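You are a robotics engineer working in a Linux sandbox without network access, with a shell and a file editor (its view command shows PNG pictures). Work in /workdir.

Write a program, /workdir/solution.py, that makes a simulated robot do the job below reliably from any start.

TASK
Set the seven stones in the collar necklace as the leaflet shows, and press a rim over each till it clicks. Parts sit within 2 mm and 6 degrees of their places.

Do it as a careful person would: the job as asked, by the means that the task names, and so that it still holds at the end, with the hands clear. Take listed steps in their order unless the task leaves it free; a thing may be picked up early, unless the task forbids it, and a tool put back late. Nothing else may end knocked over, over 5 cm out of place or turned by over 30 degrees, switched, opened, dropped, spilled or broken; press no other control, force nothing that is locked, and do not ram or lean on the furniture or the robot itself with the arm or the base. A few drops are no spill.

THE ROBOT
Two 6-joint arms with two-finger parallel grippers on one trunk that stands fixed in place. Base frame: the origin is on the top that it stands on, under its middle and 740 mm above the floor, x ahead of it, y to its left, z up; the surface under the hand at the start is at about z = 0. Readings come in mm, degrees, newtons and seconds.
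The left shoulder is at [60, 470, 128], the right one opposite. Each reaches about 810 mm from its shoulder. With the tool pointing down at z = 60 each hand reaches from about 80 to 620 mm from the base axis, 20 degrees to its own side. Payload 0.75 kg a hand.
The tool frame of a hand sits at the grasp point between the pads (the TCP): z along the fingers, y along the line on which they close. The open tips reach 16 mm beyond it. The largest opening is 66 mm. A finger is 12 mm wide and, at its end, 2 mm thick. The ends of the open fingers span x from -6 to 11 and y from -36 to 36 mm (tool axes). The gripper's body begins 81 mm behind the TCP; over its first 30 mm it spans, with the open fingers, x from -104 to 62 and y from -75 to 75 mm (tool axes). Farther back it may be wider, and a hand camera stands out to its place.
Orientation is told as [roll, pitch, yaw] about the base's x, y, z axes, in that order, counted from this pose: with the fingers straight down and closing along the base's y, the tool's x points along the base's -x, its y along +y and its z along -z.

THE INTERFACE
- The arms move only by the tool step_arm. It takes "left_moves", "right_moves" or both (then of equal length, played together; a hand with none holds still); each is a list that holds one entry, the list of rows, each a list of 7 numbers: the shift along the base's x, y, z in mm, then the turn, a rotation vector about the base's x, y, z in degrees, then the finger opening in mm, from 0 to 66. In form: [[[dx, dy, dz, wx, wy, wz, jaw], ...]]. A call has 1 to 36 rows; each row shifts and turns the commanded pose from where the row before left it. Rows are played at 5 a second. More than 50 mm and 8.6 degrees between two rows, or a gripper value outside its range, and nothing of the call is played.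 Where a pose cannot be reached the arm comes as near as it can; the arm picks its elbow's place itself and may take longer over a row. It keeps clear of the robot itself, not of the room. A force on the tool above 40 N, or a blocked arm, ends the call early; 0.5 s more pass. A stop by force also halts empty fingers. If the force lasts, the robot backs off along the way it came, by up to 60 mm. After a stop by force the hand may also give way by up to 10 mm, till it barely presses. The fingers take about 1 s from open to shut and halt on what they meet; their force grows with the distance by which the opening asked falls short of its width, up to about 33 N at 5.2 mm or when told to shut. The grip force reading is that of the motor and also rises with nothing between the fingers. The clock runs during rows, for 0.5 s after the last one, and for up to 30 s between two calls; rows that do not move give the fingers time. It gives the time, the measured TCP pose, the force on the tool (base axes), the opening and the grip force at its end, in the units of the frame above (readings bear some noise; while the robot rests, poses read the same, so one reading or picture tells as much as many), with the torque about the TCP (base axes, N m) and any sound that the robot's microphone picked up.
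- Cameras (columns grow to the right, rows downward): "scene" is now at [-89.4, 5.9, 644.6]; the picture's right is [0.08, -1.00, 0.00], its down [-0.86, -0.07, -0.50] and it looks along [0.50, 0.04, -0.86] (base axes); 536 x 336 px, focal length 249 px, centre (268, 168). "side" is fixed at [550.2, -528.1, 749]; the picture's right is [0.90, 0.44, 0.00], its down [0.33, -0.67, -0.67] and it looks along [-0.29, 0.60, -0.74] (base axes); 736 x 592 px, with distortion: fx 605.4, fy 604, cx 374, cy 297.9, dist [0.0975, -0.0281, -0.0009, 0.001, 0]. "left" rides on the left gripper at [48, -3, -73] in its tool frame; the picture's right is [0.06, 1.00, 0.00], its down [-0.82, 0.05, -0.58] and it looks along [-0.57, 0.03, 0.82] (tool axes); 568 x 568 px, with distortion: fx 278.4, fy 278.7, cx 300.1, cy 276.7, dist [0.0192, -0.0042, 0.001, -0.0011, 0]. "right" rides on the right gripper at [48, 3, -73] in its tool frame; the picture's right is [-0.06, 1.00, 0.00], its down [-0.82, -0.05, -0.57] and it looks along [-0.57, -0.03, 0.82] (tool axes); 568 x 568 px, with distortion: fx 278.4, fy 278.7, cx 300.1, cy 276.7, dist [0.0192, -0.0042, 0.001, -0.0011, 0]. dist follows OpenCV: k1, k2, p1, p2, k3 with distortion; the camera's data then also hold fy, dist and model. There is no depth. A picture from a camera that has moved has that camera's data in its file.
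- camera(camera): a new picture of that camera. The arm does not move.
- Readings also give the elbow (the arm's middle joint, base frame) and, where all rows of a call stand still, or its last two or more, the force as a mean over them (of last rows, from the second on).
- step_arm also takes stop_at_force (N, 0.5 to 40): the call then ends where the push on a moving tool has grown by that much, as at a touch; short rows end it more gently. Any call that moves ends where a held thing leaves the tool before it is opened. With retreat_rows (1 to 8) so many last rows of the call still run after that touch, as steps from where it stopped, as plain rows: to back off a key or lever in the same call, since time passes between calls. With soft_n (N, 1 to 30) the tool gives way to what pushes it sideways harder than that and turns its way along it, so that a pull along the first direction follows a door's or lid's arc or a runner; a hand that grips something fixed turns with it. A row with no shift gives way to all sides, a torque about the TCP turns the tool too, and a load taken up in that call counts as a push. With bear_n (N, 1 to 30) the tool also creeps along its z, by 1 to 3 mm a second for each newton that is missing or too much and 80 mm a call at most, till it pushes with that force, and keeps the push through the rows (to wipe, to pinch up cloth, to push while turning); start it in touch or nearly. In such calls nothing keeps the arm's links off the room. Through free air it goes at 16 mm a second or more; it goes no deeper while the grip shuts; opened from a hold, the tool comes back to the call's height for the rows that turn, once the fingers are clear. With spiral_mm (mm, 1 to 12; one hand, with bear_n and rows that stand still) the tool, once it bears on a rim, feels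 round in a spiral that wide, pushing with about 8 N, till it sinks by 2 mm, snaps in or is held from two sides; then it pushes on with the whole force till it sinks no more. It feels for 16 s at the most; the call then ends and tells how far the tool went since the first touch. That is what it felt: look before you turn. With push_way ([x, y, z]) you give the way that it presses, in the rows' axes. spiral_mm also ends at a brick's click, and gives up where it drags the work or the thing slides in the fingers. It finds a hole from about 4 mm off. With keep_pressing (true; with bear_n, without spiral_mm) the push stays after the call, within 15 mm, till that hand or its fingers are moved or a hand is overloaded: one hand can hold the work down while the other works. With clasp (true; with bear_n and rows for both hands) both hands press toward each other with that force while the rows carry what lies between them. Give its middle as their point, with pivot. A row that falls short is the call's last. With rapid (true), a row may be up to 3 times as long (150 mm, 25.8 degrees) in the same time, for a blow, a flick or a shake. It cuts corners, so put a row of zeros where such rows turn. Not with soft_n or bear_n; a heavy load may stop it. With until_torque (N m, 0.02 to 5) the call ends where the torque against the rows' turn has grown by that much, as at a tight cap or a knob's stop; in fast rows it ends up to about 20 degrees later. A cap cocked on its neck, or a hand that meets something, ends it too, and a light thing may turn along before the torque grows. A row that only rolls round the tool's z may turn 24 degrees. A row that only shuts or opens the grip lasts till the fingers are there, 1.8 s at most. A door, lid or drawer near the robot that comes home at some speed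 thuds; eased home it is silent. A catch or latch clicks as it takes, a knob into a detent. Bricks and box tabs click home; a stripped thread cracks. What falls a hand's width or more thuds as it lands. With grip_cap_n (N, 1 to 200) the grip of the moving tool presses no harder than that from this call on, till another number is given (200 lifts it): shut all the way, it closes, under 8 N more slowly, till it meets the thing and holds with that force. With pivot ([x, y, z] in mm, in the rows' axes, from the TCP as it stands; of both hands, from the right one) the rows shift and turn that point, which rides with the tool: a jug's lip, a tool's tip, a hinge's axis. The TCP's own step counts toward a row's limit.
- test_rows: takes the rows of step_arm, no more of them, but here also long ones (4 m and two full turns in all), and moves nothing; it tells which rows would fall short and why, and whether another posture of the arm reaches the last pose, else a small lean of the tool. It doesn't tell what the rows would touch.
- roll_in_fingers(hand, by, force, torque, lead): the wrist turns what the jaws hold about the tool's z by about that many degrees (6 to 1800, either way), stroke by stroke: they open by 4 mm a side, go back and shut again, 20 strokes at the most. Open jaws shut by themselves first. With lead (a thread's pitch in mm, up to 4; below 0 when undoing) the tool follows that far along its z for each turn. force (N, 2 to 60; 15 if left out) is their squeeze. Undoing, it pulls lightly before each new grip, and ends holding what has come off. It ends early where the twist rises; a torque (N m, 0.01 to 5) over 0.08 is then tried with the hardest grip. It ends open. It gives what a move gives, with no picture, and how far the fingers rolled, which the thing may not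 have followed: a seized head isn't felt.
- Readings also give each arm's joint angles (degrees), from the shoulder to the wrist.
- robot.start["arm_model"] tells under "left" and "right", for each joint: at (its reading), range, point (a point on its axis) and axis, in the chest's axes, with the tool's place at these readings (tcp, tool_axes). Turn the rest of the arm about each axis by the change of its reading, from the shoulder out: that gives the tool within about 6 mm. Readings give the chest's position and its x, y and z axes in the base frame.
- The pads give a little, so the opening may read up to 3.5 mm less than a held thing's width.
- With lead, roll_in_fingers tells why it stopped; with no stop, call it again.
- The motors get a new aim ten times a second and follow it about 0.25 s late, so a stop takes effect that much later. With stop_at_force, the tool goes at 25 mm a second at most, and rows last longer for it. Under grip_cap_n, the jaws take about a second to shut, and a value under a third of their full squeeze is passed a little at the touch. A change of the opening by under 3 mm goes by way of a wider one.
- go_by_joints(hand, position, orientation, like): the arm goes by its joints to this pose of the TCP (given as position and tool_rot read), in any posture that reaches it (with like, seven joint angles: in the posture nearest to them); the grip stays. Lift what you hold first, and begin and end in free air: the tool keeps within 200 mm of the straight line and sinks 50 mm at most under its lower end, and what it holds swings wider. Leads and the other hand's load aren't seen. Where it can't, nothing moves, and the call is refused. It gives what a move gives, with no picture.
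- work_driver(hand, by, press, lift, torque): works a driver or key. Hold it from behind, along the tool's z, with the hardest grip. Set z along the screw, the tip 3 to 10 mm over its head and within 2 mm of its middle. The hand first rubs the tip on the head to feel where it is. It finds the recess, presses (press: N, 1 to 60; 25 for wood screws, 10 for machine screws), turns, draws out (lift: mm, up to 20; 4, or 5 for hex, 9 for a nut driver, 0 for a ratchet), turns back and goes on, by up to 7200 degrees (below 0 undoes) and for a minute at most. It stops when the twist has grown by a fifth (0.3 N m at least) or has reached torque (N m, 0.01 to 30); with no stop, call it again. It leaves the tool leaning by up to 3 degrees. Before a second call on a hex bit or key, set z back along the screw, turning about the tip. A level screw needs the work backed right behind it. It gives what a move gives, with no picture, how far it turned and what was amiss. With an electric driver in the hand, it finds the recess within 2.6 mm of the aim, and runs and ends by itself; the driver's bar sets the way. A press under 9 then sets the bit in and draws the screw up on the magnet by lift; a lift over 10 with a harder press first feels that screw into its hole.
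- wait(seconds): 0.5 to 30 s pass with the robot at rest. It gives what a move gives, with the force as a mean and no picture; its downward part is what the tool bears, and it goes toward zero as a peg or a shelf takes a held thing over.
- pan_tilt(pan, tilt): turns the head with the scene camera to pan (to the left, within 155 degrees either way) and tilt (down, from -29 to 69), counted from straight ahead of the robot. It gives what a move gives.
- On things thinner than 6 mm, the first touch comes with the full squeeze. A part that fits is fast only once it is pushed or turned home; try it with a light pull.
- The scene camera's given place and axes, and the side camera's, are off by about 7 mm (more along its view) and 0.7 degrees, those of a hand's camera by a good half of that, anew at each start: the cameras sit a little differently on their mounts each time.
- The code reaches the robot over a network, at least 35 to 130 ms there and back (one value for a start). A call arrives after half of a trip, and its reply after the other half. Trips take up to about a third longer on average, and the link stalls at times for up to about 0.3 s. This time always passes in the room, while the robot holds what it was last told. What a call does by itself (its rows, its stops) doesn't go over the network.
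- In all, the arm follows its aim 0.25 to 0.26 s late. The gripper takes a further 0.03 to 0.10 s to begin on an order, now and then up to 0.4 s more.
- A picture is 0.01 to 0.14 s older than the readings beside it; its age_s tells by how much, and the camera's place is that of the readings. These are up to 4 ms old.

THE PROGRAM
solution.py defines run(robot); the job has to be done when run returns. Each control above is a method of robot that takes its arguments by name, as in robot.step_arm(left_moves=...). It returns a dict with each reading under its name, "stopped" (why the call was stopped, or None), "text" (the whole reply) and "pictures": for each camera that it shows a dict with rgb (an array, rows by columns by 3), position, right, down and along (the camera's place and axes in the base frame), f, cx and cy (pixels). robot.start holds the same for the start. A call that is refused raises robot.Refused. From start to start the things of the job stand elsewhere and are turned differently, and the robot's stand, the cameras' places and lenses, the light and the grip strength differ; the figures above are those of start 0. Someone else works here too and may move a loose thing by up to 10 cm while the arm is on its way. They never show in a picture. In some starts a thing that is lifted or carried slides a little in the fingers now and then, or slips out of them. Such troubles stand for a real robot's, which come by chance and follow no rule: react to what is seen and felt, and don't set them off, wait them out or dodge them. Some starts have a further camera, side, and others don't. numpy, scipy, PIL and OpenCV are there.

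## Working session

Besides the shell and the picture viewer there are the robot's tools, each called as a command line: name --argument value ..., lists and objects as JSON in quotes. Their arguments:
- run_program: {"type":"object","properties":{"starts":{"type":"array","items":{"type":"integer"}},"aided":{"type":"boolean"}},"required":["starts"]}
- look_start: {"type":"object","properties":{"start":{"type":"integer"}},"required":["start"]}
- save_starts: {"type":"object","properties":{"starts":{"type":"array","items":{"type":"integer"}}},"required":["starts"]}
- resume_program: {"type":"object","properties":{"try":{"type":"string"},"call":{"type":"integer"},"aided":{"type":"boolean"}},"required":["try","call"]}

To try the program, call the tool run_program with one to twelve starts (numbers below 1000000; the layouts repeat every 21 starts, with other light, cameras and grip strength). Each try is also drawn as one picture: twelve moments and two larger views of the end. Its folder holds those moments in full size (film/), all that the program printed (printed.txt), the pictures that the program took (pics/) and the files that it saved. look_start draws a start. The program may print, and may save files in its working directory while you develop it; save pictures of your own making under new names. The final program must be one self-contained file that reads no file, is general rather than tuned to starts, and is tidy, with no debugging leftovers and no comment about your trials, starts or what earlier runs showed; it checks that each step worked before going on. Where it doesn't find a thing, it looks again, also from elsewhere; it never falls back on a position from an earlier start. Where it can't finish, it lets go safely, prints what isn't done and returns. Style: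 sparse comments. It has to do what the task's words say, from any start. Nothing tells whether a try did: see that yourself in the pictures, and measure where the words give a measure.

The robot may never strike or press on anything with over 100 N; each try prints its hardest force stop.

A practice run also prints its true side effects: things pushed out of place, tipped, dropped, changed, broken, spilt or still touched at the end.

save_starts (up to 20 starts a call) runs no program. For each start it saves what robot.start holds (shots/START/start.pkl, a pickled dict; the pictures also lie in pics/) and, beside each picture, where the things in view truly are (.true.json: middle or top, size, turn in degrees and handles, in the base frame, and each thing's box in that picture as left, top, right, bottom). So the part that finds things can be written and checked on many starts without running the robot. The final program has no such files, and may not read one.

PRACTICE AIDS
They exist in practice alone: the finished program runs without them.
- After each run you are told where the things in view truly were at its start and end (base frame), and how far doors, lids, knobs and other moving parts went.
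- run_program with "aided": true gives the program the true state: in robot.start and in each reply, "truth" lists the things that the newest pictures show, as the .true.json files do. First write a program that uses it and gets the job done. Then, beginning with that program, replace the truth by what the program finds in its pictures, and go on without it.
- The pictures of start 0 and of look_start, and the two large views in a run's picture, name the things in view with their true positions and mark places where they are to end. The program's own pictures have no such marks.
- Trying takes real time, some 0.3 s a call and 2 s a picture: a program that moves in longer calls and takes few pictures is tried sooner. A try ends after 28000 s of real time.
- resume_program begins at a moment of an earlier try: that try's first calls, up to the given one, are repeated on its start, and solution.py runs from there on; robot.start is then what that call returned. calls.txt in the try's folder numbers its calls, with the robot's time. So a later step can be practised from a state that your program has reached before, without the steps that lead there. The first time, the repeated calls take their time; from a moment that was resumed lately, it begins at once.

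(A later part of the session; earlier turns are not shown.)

View /workdir/pics/a.png

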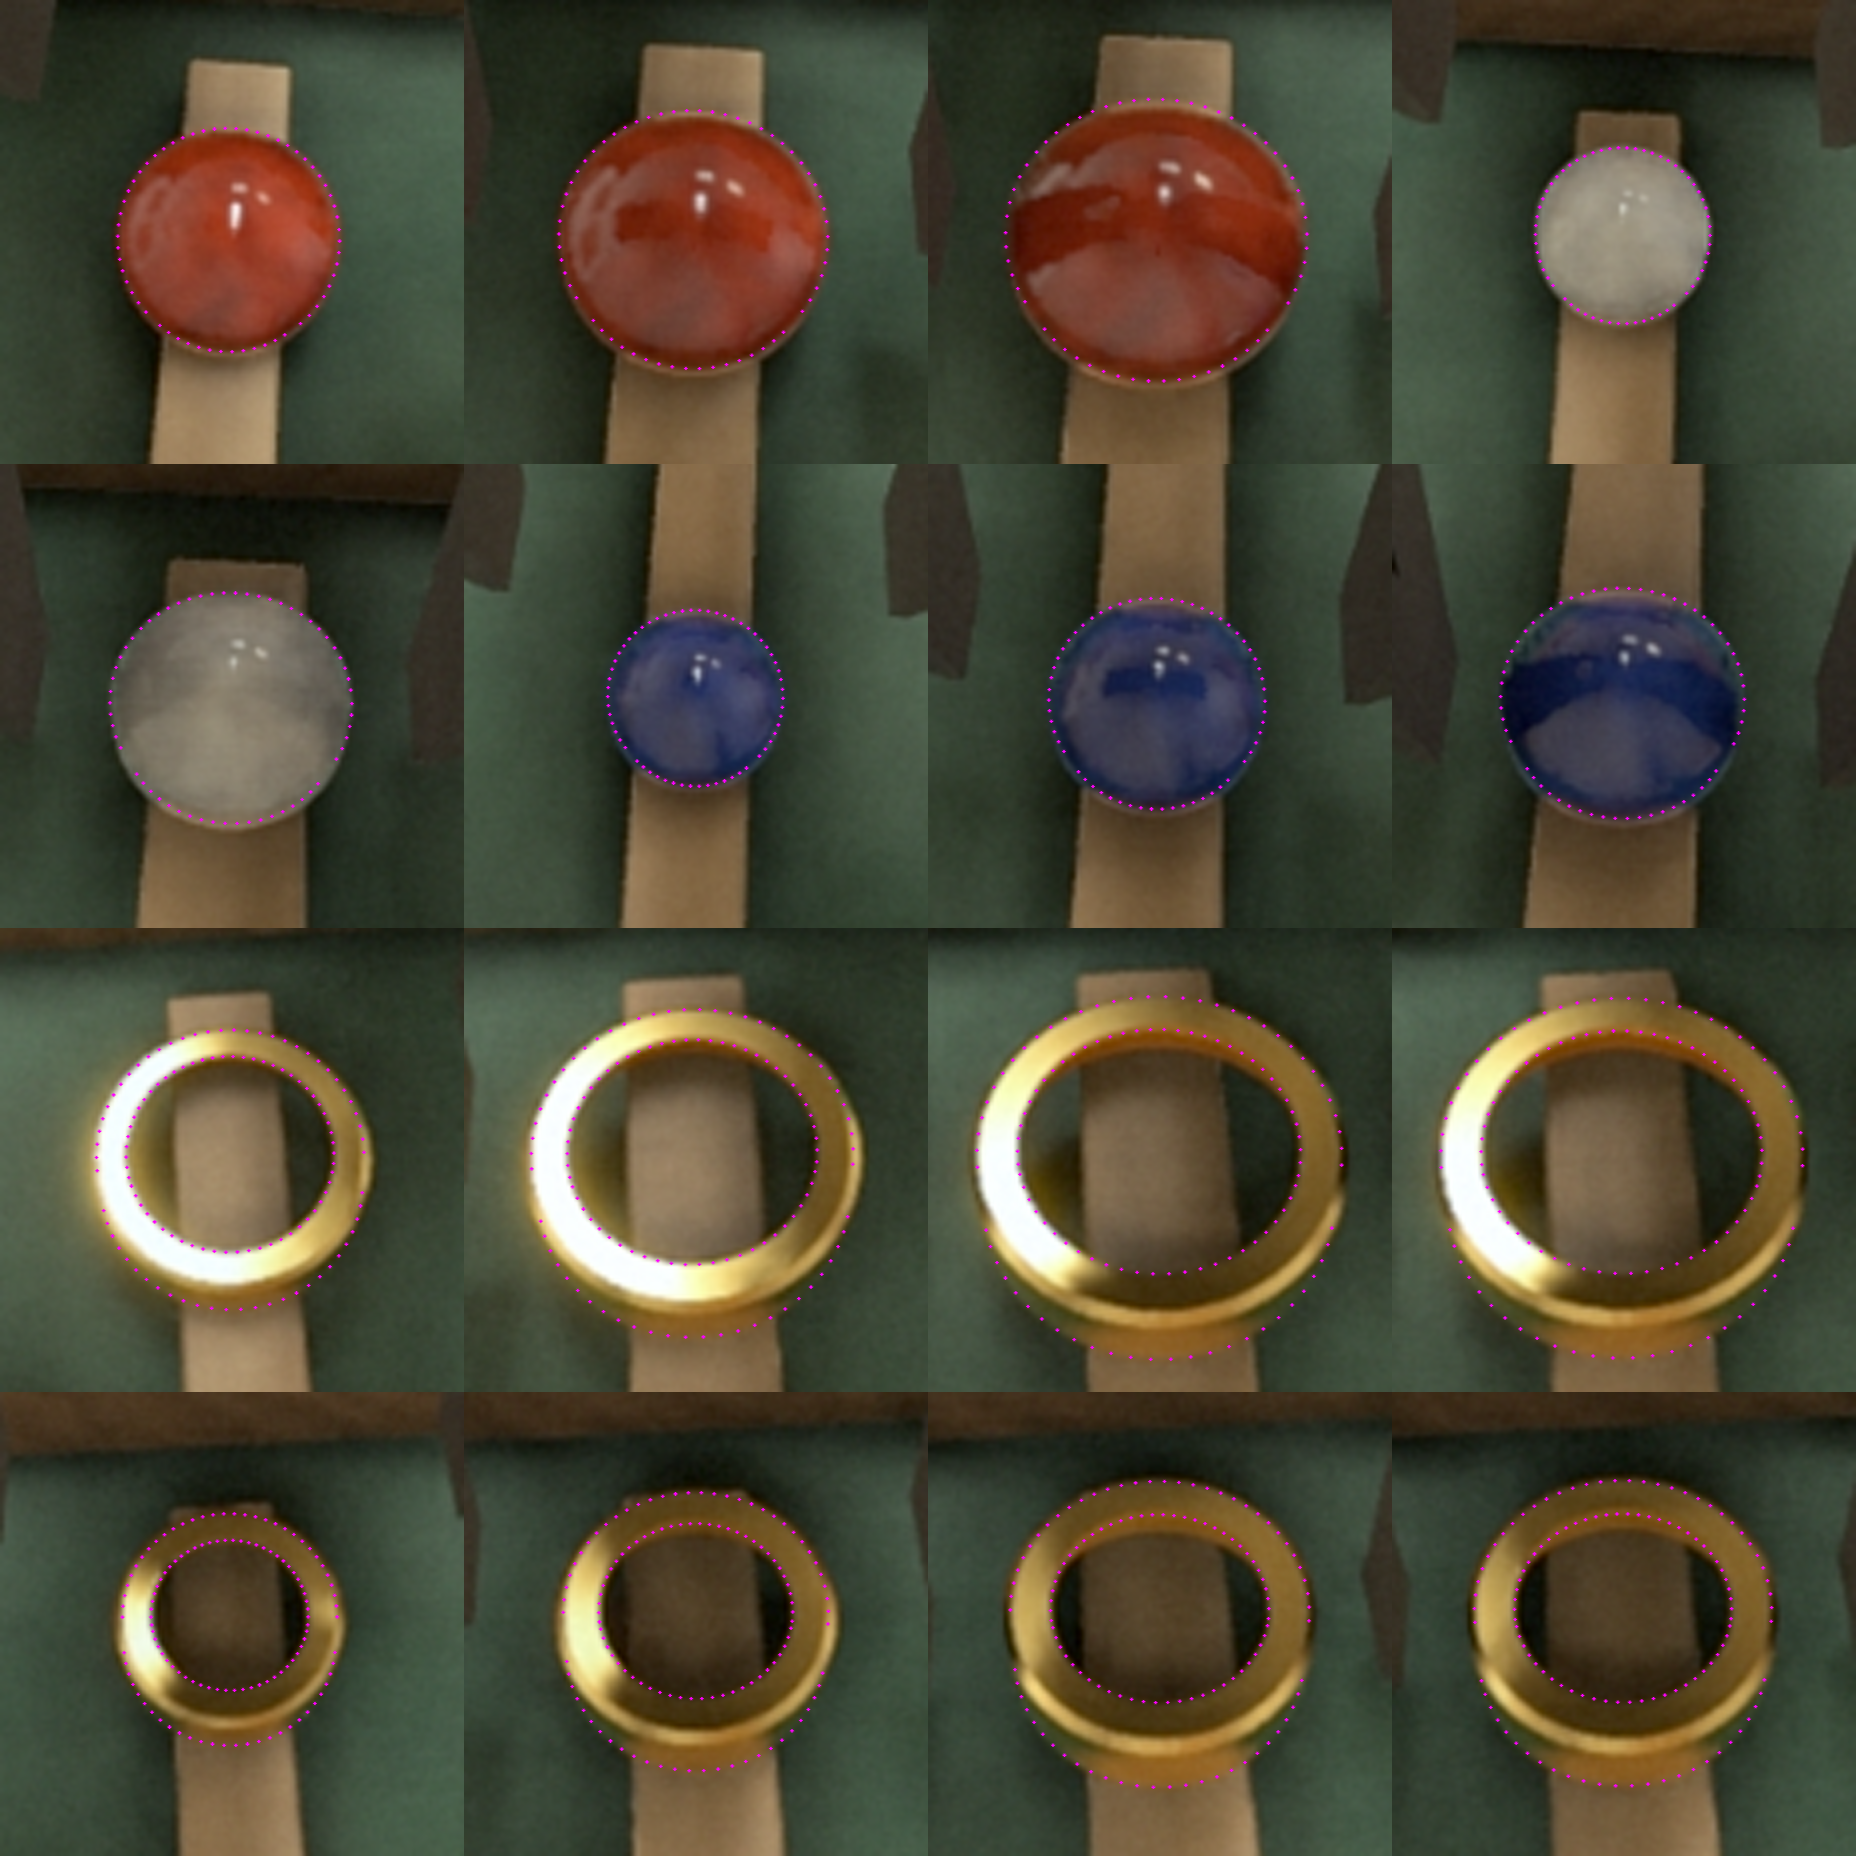

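```bash
cd /workdir && ls -la . src runs && cat src/a_geo.py && cat src/b_edge.py
```

```text
.:
total 294284
drwxr-xr-x  8 agent agent      4096 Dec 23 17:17 .
drwxr-xr-x 22 root  root       4096 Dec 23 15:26 ..
-rw-r--r--  1 agent agent  79507404 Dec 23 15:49 D.pkl
-rw-r--r--  1 agent agent       690 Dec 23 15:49 P.json
drwxr-xr-x  2 agent agent      4096 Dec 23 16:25 __pycache__
-rw-r--r--  1 agent agent       758 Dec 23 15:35 a1.py
-rw-r--r--  1 agent agent       499 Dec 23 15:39 a2.py
-rw-r--r--  1 agent agent      1091 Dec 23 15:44 a3.py
-rw-r--r--  1 agent agent      1306 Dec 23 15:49 a4.py
-rw-r--r--  1 agent agent       861 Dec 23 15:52 a5.py
-rw-r--r--  1 agent agent      1559 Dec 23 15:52 a6.py
-rw-r--r--  1 agent agent      1407 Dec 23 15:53 a7.py
-rw-r--r--  1 agent agent      7063 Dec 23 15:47 ba.py
-rw-r--r--  1 agent agent      1631 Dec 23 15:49 ba2.py
-rw-r--r--  1 agent agent   6946596 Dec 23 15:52 cams13.pkl
-rw-r--r--  1 agent agent      1599 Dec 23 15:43 dev.py
-rw-r--r--  1 agent agent      1383 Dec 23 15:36 e2.py
-rw-r--r--  1 agent agent      1620 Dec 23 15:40 e3.py
-rw-r--r--  1 agent agent      1780 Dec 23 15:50 e4.py
-rw-r--r--  1 agent agent       712 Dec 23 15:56 f1.py
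-rw-r--r--  1 agent agent       682 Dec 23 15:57 f2.py
-rw-r--r--  1 agent agent      3645 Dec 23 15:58 f3.py
-rw-r--r--  1 agent agent      1300 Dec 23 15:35 kin.py
-rw-r--r--  1 agent agent      1973 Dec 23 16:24 lib.py
-rwxr-xr-x  1 agent agent        95 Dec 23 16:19 mk.sh
-rw-r--r--  1 agent agent       721 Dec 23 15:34 mont.py
drwxr-xr-x  2 agent agent      4096 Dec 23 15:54 pics
drwxr-xr-x 12 agent agent      4096 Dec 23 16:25 runs
drwxr-xr-x 22 agent agent      4096 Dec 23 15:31 shots
-rw-r--r--  1 agent agent     34226 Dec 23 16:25 solution.py
drwxr-xr-x  2 agent agent      4096 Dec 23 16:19 src
drwxr-xr-x  3 agent agent      4096 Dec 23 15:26 start0
-rw-r--r--  1 agent agent 214680775 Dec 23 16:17 starts.pkl
-rw-r--r--  1 agent agent      2248 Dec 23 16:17 t1.py
-rw-r--r--  1 agent agent      1183 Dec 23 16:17 t2.py
-rw-r--r--  1 agent agent       664 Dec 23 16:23 t3.py
-rw-r--r--  1 agent agent       265 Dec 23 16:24 t4.py
-rw-r--r--  1 agent agent      1032 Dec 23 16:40 t5.py
-rw-r--r--  1 agent agent      2495 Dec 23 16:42 t6.py
-rw-r--r--  1 agent agent       776 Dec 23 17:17 t7.py
-rw-r--r--  1 agent agent      2172 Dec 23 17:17 t8.py
-rw-r--r--  1 agent agent       671 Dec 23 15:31 tab.py
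-rw-r--r--  1 agent agent      2551 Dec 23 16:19 x1.py
-rw-r--r--  1 agent agent      4924 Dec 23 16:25 x2.py

runs:
total 48
drwxr-xr-x 12 agent agent 4096 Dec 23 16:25 .
drwxr-xr-x  8 agent agent 4096 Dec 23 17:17 ..
drwxr-xr-x  3 agent agent 4096 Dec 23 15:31 002_start1
drwxr-xr-x  4 agent agent 4096 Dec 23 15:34 003_start0
drwxr-xr-x  4 agent agent 4096 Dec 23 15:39 004_start0
drwxr-xr-x  4 agent agent 4096 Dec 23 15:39 004_start5
drwxr-xr-x  4 agent agent 4096 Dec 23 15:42 005_start0
drwxr-xr-x  4 agent agent 4096 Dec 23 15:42 005_start15
drwxr-xr-x  4 agent agent 4096 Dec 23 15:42 005_start6
drwxr-xr-x  4 agent agent 4096 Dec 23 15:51 006_start13
drwxr-xr-x  4 agent agent 4096 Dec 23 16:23 007_start0
drwxr-xr-x  4 agent agent 4096 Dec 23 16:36 008_start0

src:
total 44
drwxr-xr-x 2 agent agent  4096 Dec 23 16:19 .
drwxr-xr-x 8 agent agent  4096 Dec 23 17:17 ..
-rw-r--r-- 1 agent agent  5253 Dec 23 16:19 a_geo.py
-rw-r--r-- 1 agent agent 11146 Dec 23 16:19 b_edge.py
-rw-r--r-- 1 agent agent 11894 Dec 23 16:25 c_hand.py
-rw-r--r-- 1 agent agent  1009 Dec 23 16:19 z_dev.py
"""Sets the seven stones of the collar necklace and presses a rim over each.

Every hand picture is matched to a model of the work board. That tells where the
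fingertips truly are, and the soft arms are steered by it. Lengths are in mm, in
the work frame: base axes turned with the board, origin on the table under the block.
"""
import copy

import cv2
import numpy as np
from scipy.ndimage import gaussian_filter1d
from scipy.spatial.transform import Rotation

DEG = np.pi / 180
UP = np.array([0., 0., 1.])
DOWN = np.diag([-1., 1., -1.])

# Boxes: x from, x to, y from, y to, top.
BOARD = (-105, 185, -300, 300, 8)
MAT = (-101, 181, -296, 296, 8)
BLOCK = (-95, 95, -107.5, 107.5, 32.5)
RAILS = [(x - 6.25, x + 6.25, *ys, 16.2) for x in (-35, 55) for ys in ((120.3, 291.7), (-291.7, -120.3))]

COLLAR_MIDDLE = np.array([12., 0.])
CUP_ANGLES = np.array([66.5, 46.5, 25, 0, -25, -46.5, -66.5]) * DEG
CUPS = COLLAR_MIDDLE + 86 * np.c_[-np.cos(CUP_ANGLES), np.sin(CUP_ANGLES)]
CUP_FLOOR = 37.8
RIM_SEAT = 37.3

STONES = ['lapis', 'moonstone', 'carnelian', 'turquoise', 'carnelian', 'moonstone', 'lapis']
RIMS = ['small rim', 'small rim', 'medium rim', 'large rim', 'medium rim', 'small rim', 'small rim']
LEAFLET_STEPS = [(STONES, (3, 2, 4)), (STONES, (1, 5)), (STONES, (0, 6)), (RIMS, (3, 2, 4)), (RIMS, (1, 5, 0, 6))]
RADIUS = {'turquoise': 15, 'carnelian': 12.5, 'moonstone': 10, 'lapis': 10,
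          'large rim': 18, 'medium rim': 15.5, 'small rim': 13}
HEIGHT = {'turquoise': 12, 'carnelian': 12, 'moonstone': 11, 'lapis': 11,
          'large rim': 8, 'medium rim': 8, 'small rim': 8}


def turn(v):
    return cv2.Rodrigues(np.asarray(v, float))[0]


def turn_of(R):
    return Rotation.from_matrix(R).as_rotvec()


def norm(v):
    return np.linalg.norm(v, axis=-1)


def soft(x):
    return 1 / (1 + np.exp(-np.clip(x, -30, 30)))


def is_rim(kind):
    return kind in RIMS


def inside(box, p, margin=0):
    x, y = p[..., 0], p[..., 1]
    return (x > box[0] - margin) & (x < box[1] + margin) & (y > box[2] - margin) & (y < box[3] + margin)


def ground(p):
    """Height of the surface under the places p."""
    z = np.zeros(np.shape(p)[:-1])
    for box in (BOARD, *RAILS, BLOCK):
        z = np.where(inside(box, p), box[4], z)
    return z


def profile(kind):
    """Radius and height along the side of a part."""
    r, h = RADIUS[kind], HEIGHT[kind]
    if is_rim(kind):
        return np.array([[r - .3, 0], [r, .5], [r, h - 1.5], [r - 1, h]])
    a = np.linspace(0, np.pi / 2, 10)
    return np.r_[[[r - 1.2, 0]], np.c_[r * np.cos(a), 3.8 + (h - 3.8) * np.sin(a)]]


class View:
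    """A picture with its camera."""

    def __init__(self, picture):
        self.rgb = picture['rgb'].astype(np.float32)
        self.f = np.array([picture['f'], picture.get('fy', picture['f'])])
        self.centre = np.array([picture['cx'], picture['cy']])
        self.dist = np.array(picture.get('dist', np.zeros(5)), float)
        self.p = np.array(picture['position'], float)
        self.R = Rotation.from_matrix(np.c_[picture['right'], picture['down'], picture['along']]).as_matrix()
        self.free = np.ones(self.rgb.shape[:2], np.uint8)

    def placed(self, p, R):
        view = copy.copy(self)
        view.p, view.R = p, R
        return view

    def distort(self, u):
        x, y = u[..., 0], u[..., 1]
        k1, k2, p1, p2, k3 = self.dist
        r = np.minimum(x * x + y * y, 3)
        g = 1 + r * (k1 + r * (k2 + r * k3))
        return np.stack([x * g + 2 * p1 * x * y + p2 * (r + 2 * x * x),
                         y * g + 2 * p2 * x * y + p1 * (r + 2 * y * y)], -1)

    def project(self, X):
        X = (X - self.p) @ self.R
        u = np.clip(X[..., :2] / np.maximum(X[..., 2:], 1e-3), -8, 8)
        return self.distort(u) * self.f + self.centre

    def on_plane(self, uv, z):
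        u = goal = (uv - self.centre) / self.f
        for _ in range(6):
            u = u + goal - self.distort(u)
        ray = np.concatenate([u, np.ones_like(u[..., :1])], -1) @ self.R.T
        return self.p + ray * ((z - self.p[2]) / ray[..., 2])[..., None]

    def sees(self, uv, border=5):
        rows, columns = self.free.shape
        u, v = np.round(uv[..., 0]).astype(int), np.round(uv[..., 1]).astype(int)
        within = (u >= border) & (u < columns - border) & (v >= border) & (v < rows - border)
        return within & (self.free[np.clip(v, 0, rows - 1), np.clip(u, 0, columns - 1)] > 0)

    def without(self, solids):
        """The same view with the pixels of these convex point sets ruled out."""
        view = copy.copy(self)
        view.free = self.free.copy()
        for X in solids:
            if ((X - self.p) @ self.R[:, 2]).min() > 5:
                hull = cv2.convexHull(np.round(self.project(X)).astype(np.int32))
                cv2.fillConvexPoly(view.free, hull, 0)
                cv2.polylines(view.free, [hull], True, 0, 5)
        return view


def sample(image, uv):
    flat = uv.reshape(-1, 2).astype(np.float32)
    grid = np.pad(flat, ((0, -len(flat) % 256), (0, 0))).reshape(-1, 256, 2)
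    values = cv2.remap(image, grid, None, cv2.INTER_LINEAR, borderMode=cv2.BORDER_REPLICATE)
    return values.reshape(-1, *image.shape[2:])[:len(flat)].reshape(uv.shape[:-1] + image.shape[2:])


# An edge set is (points, tangents, outward directions, looks).

def join(edge_sets):
    return tuple(np.concatenate(column) for column in zip(*edge_sets))


def subset(edges, keep):
    return tuple(column[keep] for column in edges)


def line_edges(a, b, outward, count, look):
    a, b = np.array(a, float), np.array(b, float)
    along = (np.arange(count)[:, None] + .5) / count
    return (a + along * (b - a), np.tile((b - a) / norm(b - a), (count, 1)),
            np.tile(outward, (count, 1)), np.full(count, look))


def box_edges(box, eye, rounding=0., sign=1):
    """Where a box meets the green mat, seen from the eye."""
    sets = []
    for axis in (0, 1):
        lo, hi = box[2 - 2 * axis] + 2 + rounding, box[3 - 2 * axis] - 2 - rounding
        for side, level in zip((-1, 1), box[2 * axis:2 * axis + 2]):
            ahead = side * (eye[axis] - level)
            z = MAT[4] if ahead > 0 else box[4]
            slant = np.arctan2(abs(ahead), eye[2] - z)
            a, outward = np.zeros(3), np.zeros(3)
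            a[axis] = level - side * rounding * (1 - np.cos(slant))
            a[2] = z + np.sign(ahead) * rounding * (1 - np.sin(slant))
            b = a.copy()
            a[1 - axis], b[1 - axis], outward[axis] = lo, hi, side * sign
            sets.append(line_edges(a, b, outward, max(3, int((hi - lo) / 4.5)), 'mat'))
    return join(sets)


def compass(count):
    a = np.arange(count) * 2 * np.pi / count
    return np.c_[np.cos(a), np.sin(a), 0 * a]


def round_edges(side, foot, eye, look, count=40, hole=False):
    """The outline of an upright round thing with this side profile, or of a hole in it."""
    out = compass(count)
    foot = np.asarray(foot, float)[..., None, :]
    to_eye = eye - foot - out * side[0, 0] - UP * side[:, 1].mean()
    slope = -(out * to_eye).sum(-1) / to_eye[..., 2]
    extent = side[:, 0] + slope[..., None] * side[:, 1]
    corner = side[extent.argmin(-1) if hole else extent.argmax(-1)]
    points = foot + out * corner[..., :1] + UP * corner[..., 1:]
    return points, np.cross(UP, out), -out if hole else out, np.full(count, look)


def finger_edges(opening):
    """The outline of both fingertips, in tool axes from the middle between them."""
    sets = []
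    for side in (1, -1):
        for a, b, outward, count in (((-12.9, 2.1, -22), (-5.3, 0, -1), (-1, -1, 0), 14),
                                     ((-4.2, -.1, 0), (4.2, -.1, 0), (0, -1, 0), 8),
                                     ((5.3, 2.82, -2), (9.3, 11.45, -22), (1, 0, 0), 14)):
            a, b = ((np.add(p, (0, opening / 2, 0))) * (1, side, 1) for p in (a, b))
            sets.append(line_edges(a, b, np.multiply(outward, (1, side, 1)), count, 'finger'))
    return join(sets)


def finger_solids(opening):
    corners = np.array([(-4.9, -.1, 0), (4.9, -.1, 0), (4.9, 2, 0), (-28, 6.5, -64), (-28, 30, -64),
                        (17, 6.5, -60), (18, 28, -60)]) + (0, opening / 2, 0)
    return [corners, corners * (1, -1, 1)]


def chroma(c):
    """Red and blue against green, as logarithms."""
    c = np.log(c + 6)
    return c[..., 0] - c[..., 1], c[..., 2] - c[..., 1]


def glare(c):
    return soft((c.min(-1) - 200) / 10)


def likeness(kind, c):
    red, blue = chroma(c)
    if kind == 'carnelian':
        return soft((red - .62) / .08)
    if kind == 'lapis':
        return soft((blue - .3) / .08) * soft((.05 - red) / .05)
    if kind == 'turquoise':
        return soft((-red - .5) / .06) * soft((blue + .2) / .04)
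    if kind == 'moonstone':
        return soft((.13 - abs(red)) / .03) * soft((blue + .18) / .03) * soft((c.min(-1) - 85) / 10)
    return np.maximum(soft((-blue - .47) / .04), glare(c))


def edge_likeness(look, a, b):
    """How well the colours a inside and b outside suit an edge with this look."""
    (red_a, blue_a), (red_b, blue_b) = chroma(a), chroma(b)
    if look == 'mat':
        return soft((-red_b - .06) / .03) * soft((red_a - .08) / .03)
    if look == 'gold':
        return np.maximum(soft((blue_b - blue_a - .12) / .05), glare(a) * soft(((a - b).sum(-1) - 60) / 15))
    if look == 'floor':
        return soft((red_b - red_a - .024) / .016) * soft((-blue_b - .5) / .1 + 4 * glare(a))
    if look == 'finger':
        return soft((b.max(-1) - a.max(-1) - 15) / 5) * soft((110 - a.max(-1)) / 10)
    return soft((likeness(look, a) - likeness(look, b) - .25) / .08)


def edge_candidates(view, uv, normal, looks, span):
    """The best few edges along each normal: their offsets in pixels and their merit."""
    t = np.arange(-span - 3, span + 3.01, .5)
    across = np.c_[-normal[:, 1], normal[:, 0]][:, None]
    at = uv[:, None] + normal[:, None] * t[:, None]
    colours = sum(sample(view.rgb, at + s * across) for s in (-1.2, 0, 1.2)) / 3
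    step = 2 * norm(gaussian_filter1d(colours, 1.4, axis=1, order=1))[:, 6:-6]
    colours = gaussian_filter1d(colours, 1., axis=1)
    a, b = colours[:, 2:-10], colours[:, 10:-2]
    contrast = step / (norm(a + b) / 2 + 25)
    peak = np.zeros(step.shape, bool)
    peak[:, 1:-1] = (step[:, 1:-1] > step[:, :-2]) & (step[:, 1:-1] >= step[:, 2:])
    peak &= (contrast > .015) & view.sees(at[:, 6:-6], 2)
    merit = np.zeros(step.shape)
    for look in set(looks):
        these = peak & (looks == look)[:, None]
        merit[these] = edge_likeness(look, a[these], b[these])
    merit *= contrast / (contrast + .03)
    shift = np.zeros(step.shape)
    bend = np.maximum(2 * step[:, 1:-1] - step[:, 2:] - step[:, :-2], 1e-6)
    shift[:, 1:-1] = np.clip(.25 * (step[:, 2:] - step[:, :-2]) / bend, -.5, .5)
    best = np.argsort(-merit, axis=1)[:, :4]
    return np.take_along_axis(t[6:-6] + shift, best, 1), np.take_along_axis(merit, best, 1)


class Match:
    """Fits edges to a picture by shifting them (3 unknowns), or also turning them about the camera (6)."""

    def __init__(self, view, edges, spread):
        self.shift = np.zeros(len(spread))
        self.knowledge = np.zeros_like(spread)
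        self.weights = np.zeros(0)
        self.hits = self.share = 0
        prior = np.linalg.inv(spread)
        for stage in range(3):
            uv, normal, J, looks = self.linearise(view, edges)
            if len(uv) < 8:
                self.hits = self.share = 0
                return
            blur = np.sqrt(np.percentile(((J @ spread) * J).sum(1), 80))
            span = (int(np.clip(3 * blur + 3, 4, 60)), int(np.clip(blur, 4, 12)), 3)[stage]
            self.offsets, self.merit = edge_candidates(view, uv, normal, looks, span)
            self.offsets += (J @ self.shift)[:, None]
            if stage == 0:
                tries = np.random.default_rng(0).normal(size=(800, len(spread))) @ np.linalg.cholesky(spread).T
                tries[0] = 0
                width = max(1.2, blur * (.3 if len(spread) > 3 else .15))
                tries = tries[np.argsort(-self.score(tries, J, prior, width))[:4]]
                widths = np.geomspace(width, max(1., blur / 12), 10)
            else:
                tries = [self.shift]
                widths = np.r_[np.geomspace(span / 3, .7, 6), .7, .7]
            tries = np.array([self.settle(d, J, prior, widths) for d in tries])
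            self.shift = tries[self.score(tries, J, prior, widths[-1]).argmax()]
        self.uv, self.looks = uv, looks
        self.knowledge = J.T @ (J * self.weights[:, None])
        self.hits = int((self.weights > .4).sum())
        self.share = self.hits / len(uv)

    def linearise(self, view, edges):
        X, tangent, outward, looks = edges
        if len(self.shift) > 3:
            X = (X - view.p) @ turn(self.shift[3:]).T + view.p
        X = X + self.shift[:3]
        uv = view.project(X)
        X, uv, tangent, outward, looks = subset((X, uv, tangent, outward, looks), view.sees(uv))
        slopes = np.stack([view.project(X + e * .01) - uv for e in np.eye(3)], -1) * 100
        along = np.einsum('nij,nj->ni', slopes, tangent)
        normal = np.c_[along[:, 1], -along[:, 0]] / (norm(along)[:, None] + 1e-9)
        J = np.einsum('ni,nij->nj', normal, slopes)
        sign = np.sign((J * outward).sum(1))[:, None]
        J = J * sign
        if len(self.shift) > 3:
            J = np.c_[J, np.cross(X - view.p, J)]
        return uv, normal * sign, J, looks

    def nearness(self, expected, width):
        return self.merit * np.exp(-.5 * ((self.offsets - expected[..., None]) / width) ** 2)

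    def score(self, tries, J, prior, width):
        fit = np.log1p(5 * self.nearness(tries @ J.T, width).sum(-1)).sum(-1)
        return fit - .5 * ((tries @ prior) * tries).sum(1)

    def settle(self, d, J, prior, widths):
        for width in widths:
            w = self.nearness(J @ d, width)
            w /= w.sum(1, keepdims=True) + .15
            self.weights = w.sum(1)
            d = np.linalg.solve(J.T @ (J * self.weights[:, None]) + prior * 2 * width ** 2,
                                J.T @ (w * self.offsets).sum(1))
        return d


def cup_edges(i, eye, empty):
    r, foot = RADIUS[STONES[i]], np.r_[CUPS[i], 0]
    flange = round_edges(np.array([[r + 2.72, 36.9], [r + 1.14, 40.36]]), foot, eye, 'gold')
    radial = np.r_[CUPS[i] - COLLAR_MIDDLE, 0] / 86
    sets = [subset(flange, abs(flange[2] @ radial) > 10.2 / (r + 3))]
    if empty:
        X, tangent, inward, looks = round_edges(np.array([[r + .27, CUP_FLOOR], [r + .4, 40.07]]), foot, eye,
                                                'floor', hole=True)
        sets.append((X, tangent, -inward, looks))
    return join(sets)


def board_edges(eye):
    on_mat = join([box_edges(MAT, eye, sign=-1)] + [box_edges(rail, eye) for rail in RAILS])
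    X = on_mat[0]
    hidden = np.zeros(len(X), bool)
    for z in (19, 25, BLOCK[4]):
        hidden |= inside(BLOCK, X + (eye - X) * ((z - X[:, 2]) / (eye[2] - X[:, 2]))[:, None], 1)
    return join([subset(on_mat, ~hidden), box_edges(BLOCK, eye, 3.5)])


def locate_board(view):
    """Place and yaw of the board in the base frame, from its green mat; with the share of it that was seen."""
    cell = 4.
    xs, ys = np.arange(-100, 800, cell), np.arange(-650, 650, cell)
    uv = view.project(np.stack([*np.meshgrid(xs, ys, indexing='ij'), np.full((len(xs), len(ys)), MAT[4])], -1))
    colours = sample(view.rgb, uv)
    red, blue = chroma(colours)
    green = soft((-red - .06) / .04) * soft((-blue + .02) / .04)
    evidence = ((1.3 * green - .3 * soft((colours.max(-1) - 80) / 10) * (1 - green)) * view.sees(uv, 1))
    span = np.arange(-360, 360.1, cell)
    grid = np.stack(np.meshgrid(span, span, indexing='ij'), -1)
    padded = np.pad(evidence, len(span) // 2).astype(np.float32)
    best = (-np.inf, None, None)
    for yaw in np.arange(-30, 30.1, 1.5) * DEG:
        p = grid @ turn(UP * yaw)[:2, :2]
        pattern = np.where(inside(MAT, p), 1., np.where(inside(MAT, p, 40), -1., 0.))
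        pattern[inside(BLOCK, p)] = -1
        scores = cv2.matchTemplate(padded, pattern.astype(np.float32), cv2.TM_CCORR) / (pattern > 0).sum()
        i, j = np.unravel_index(scores.argmax(), scores.shape)
        if scores[i, j] > best[0]:
            best = (scores[i, j], np.array([xs[i], ys[j], 0.]), yaw)
    return best
```

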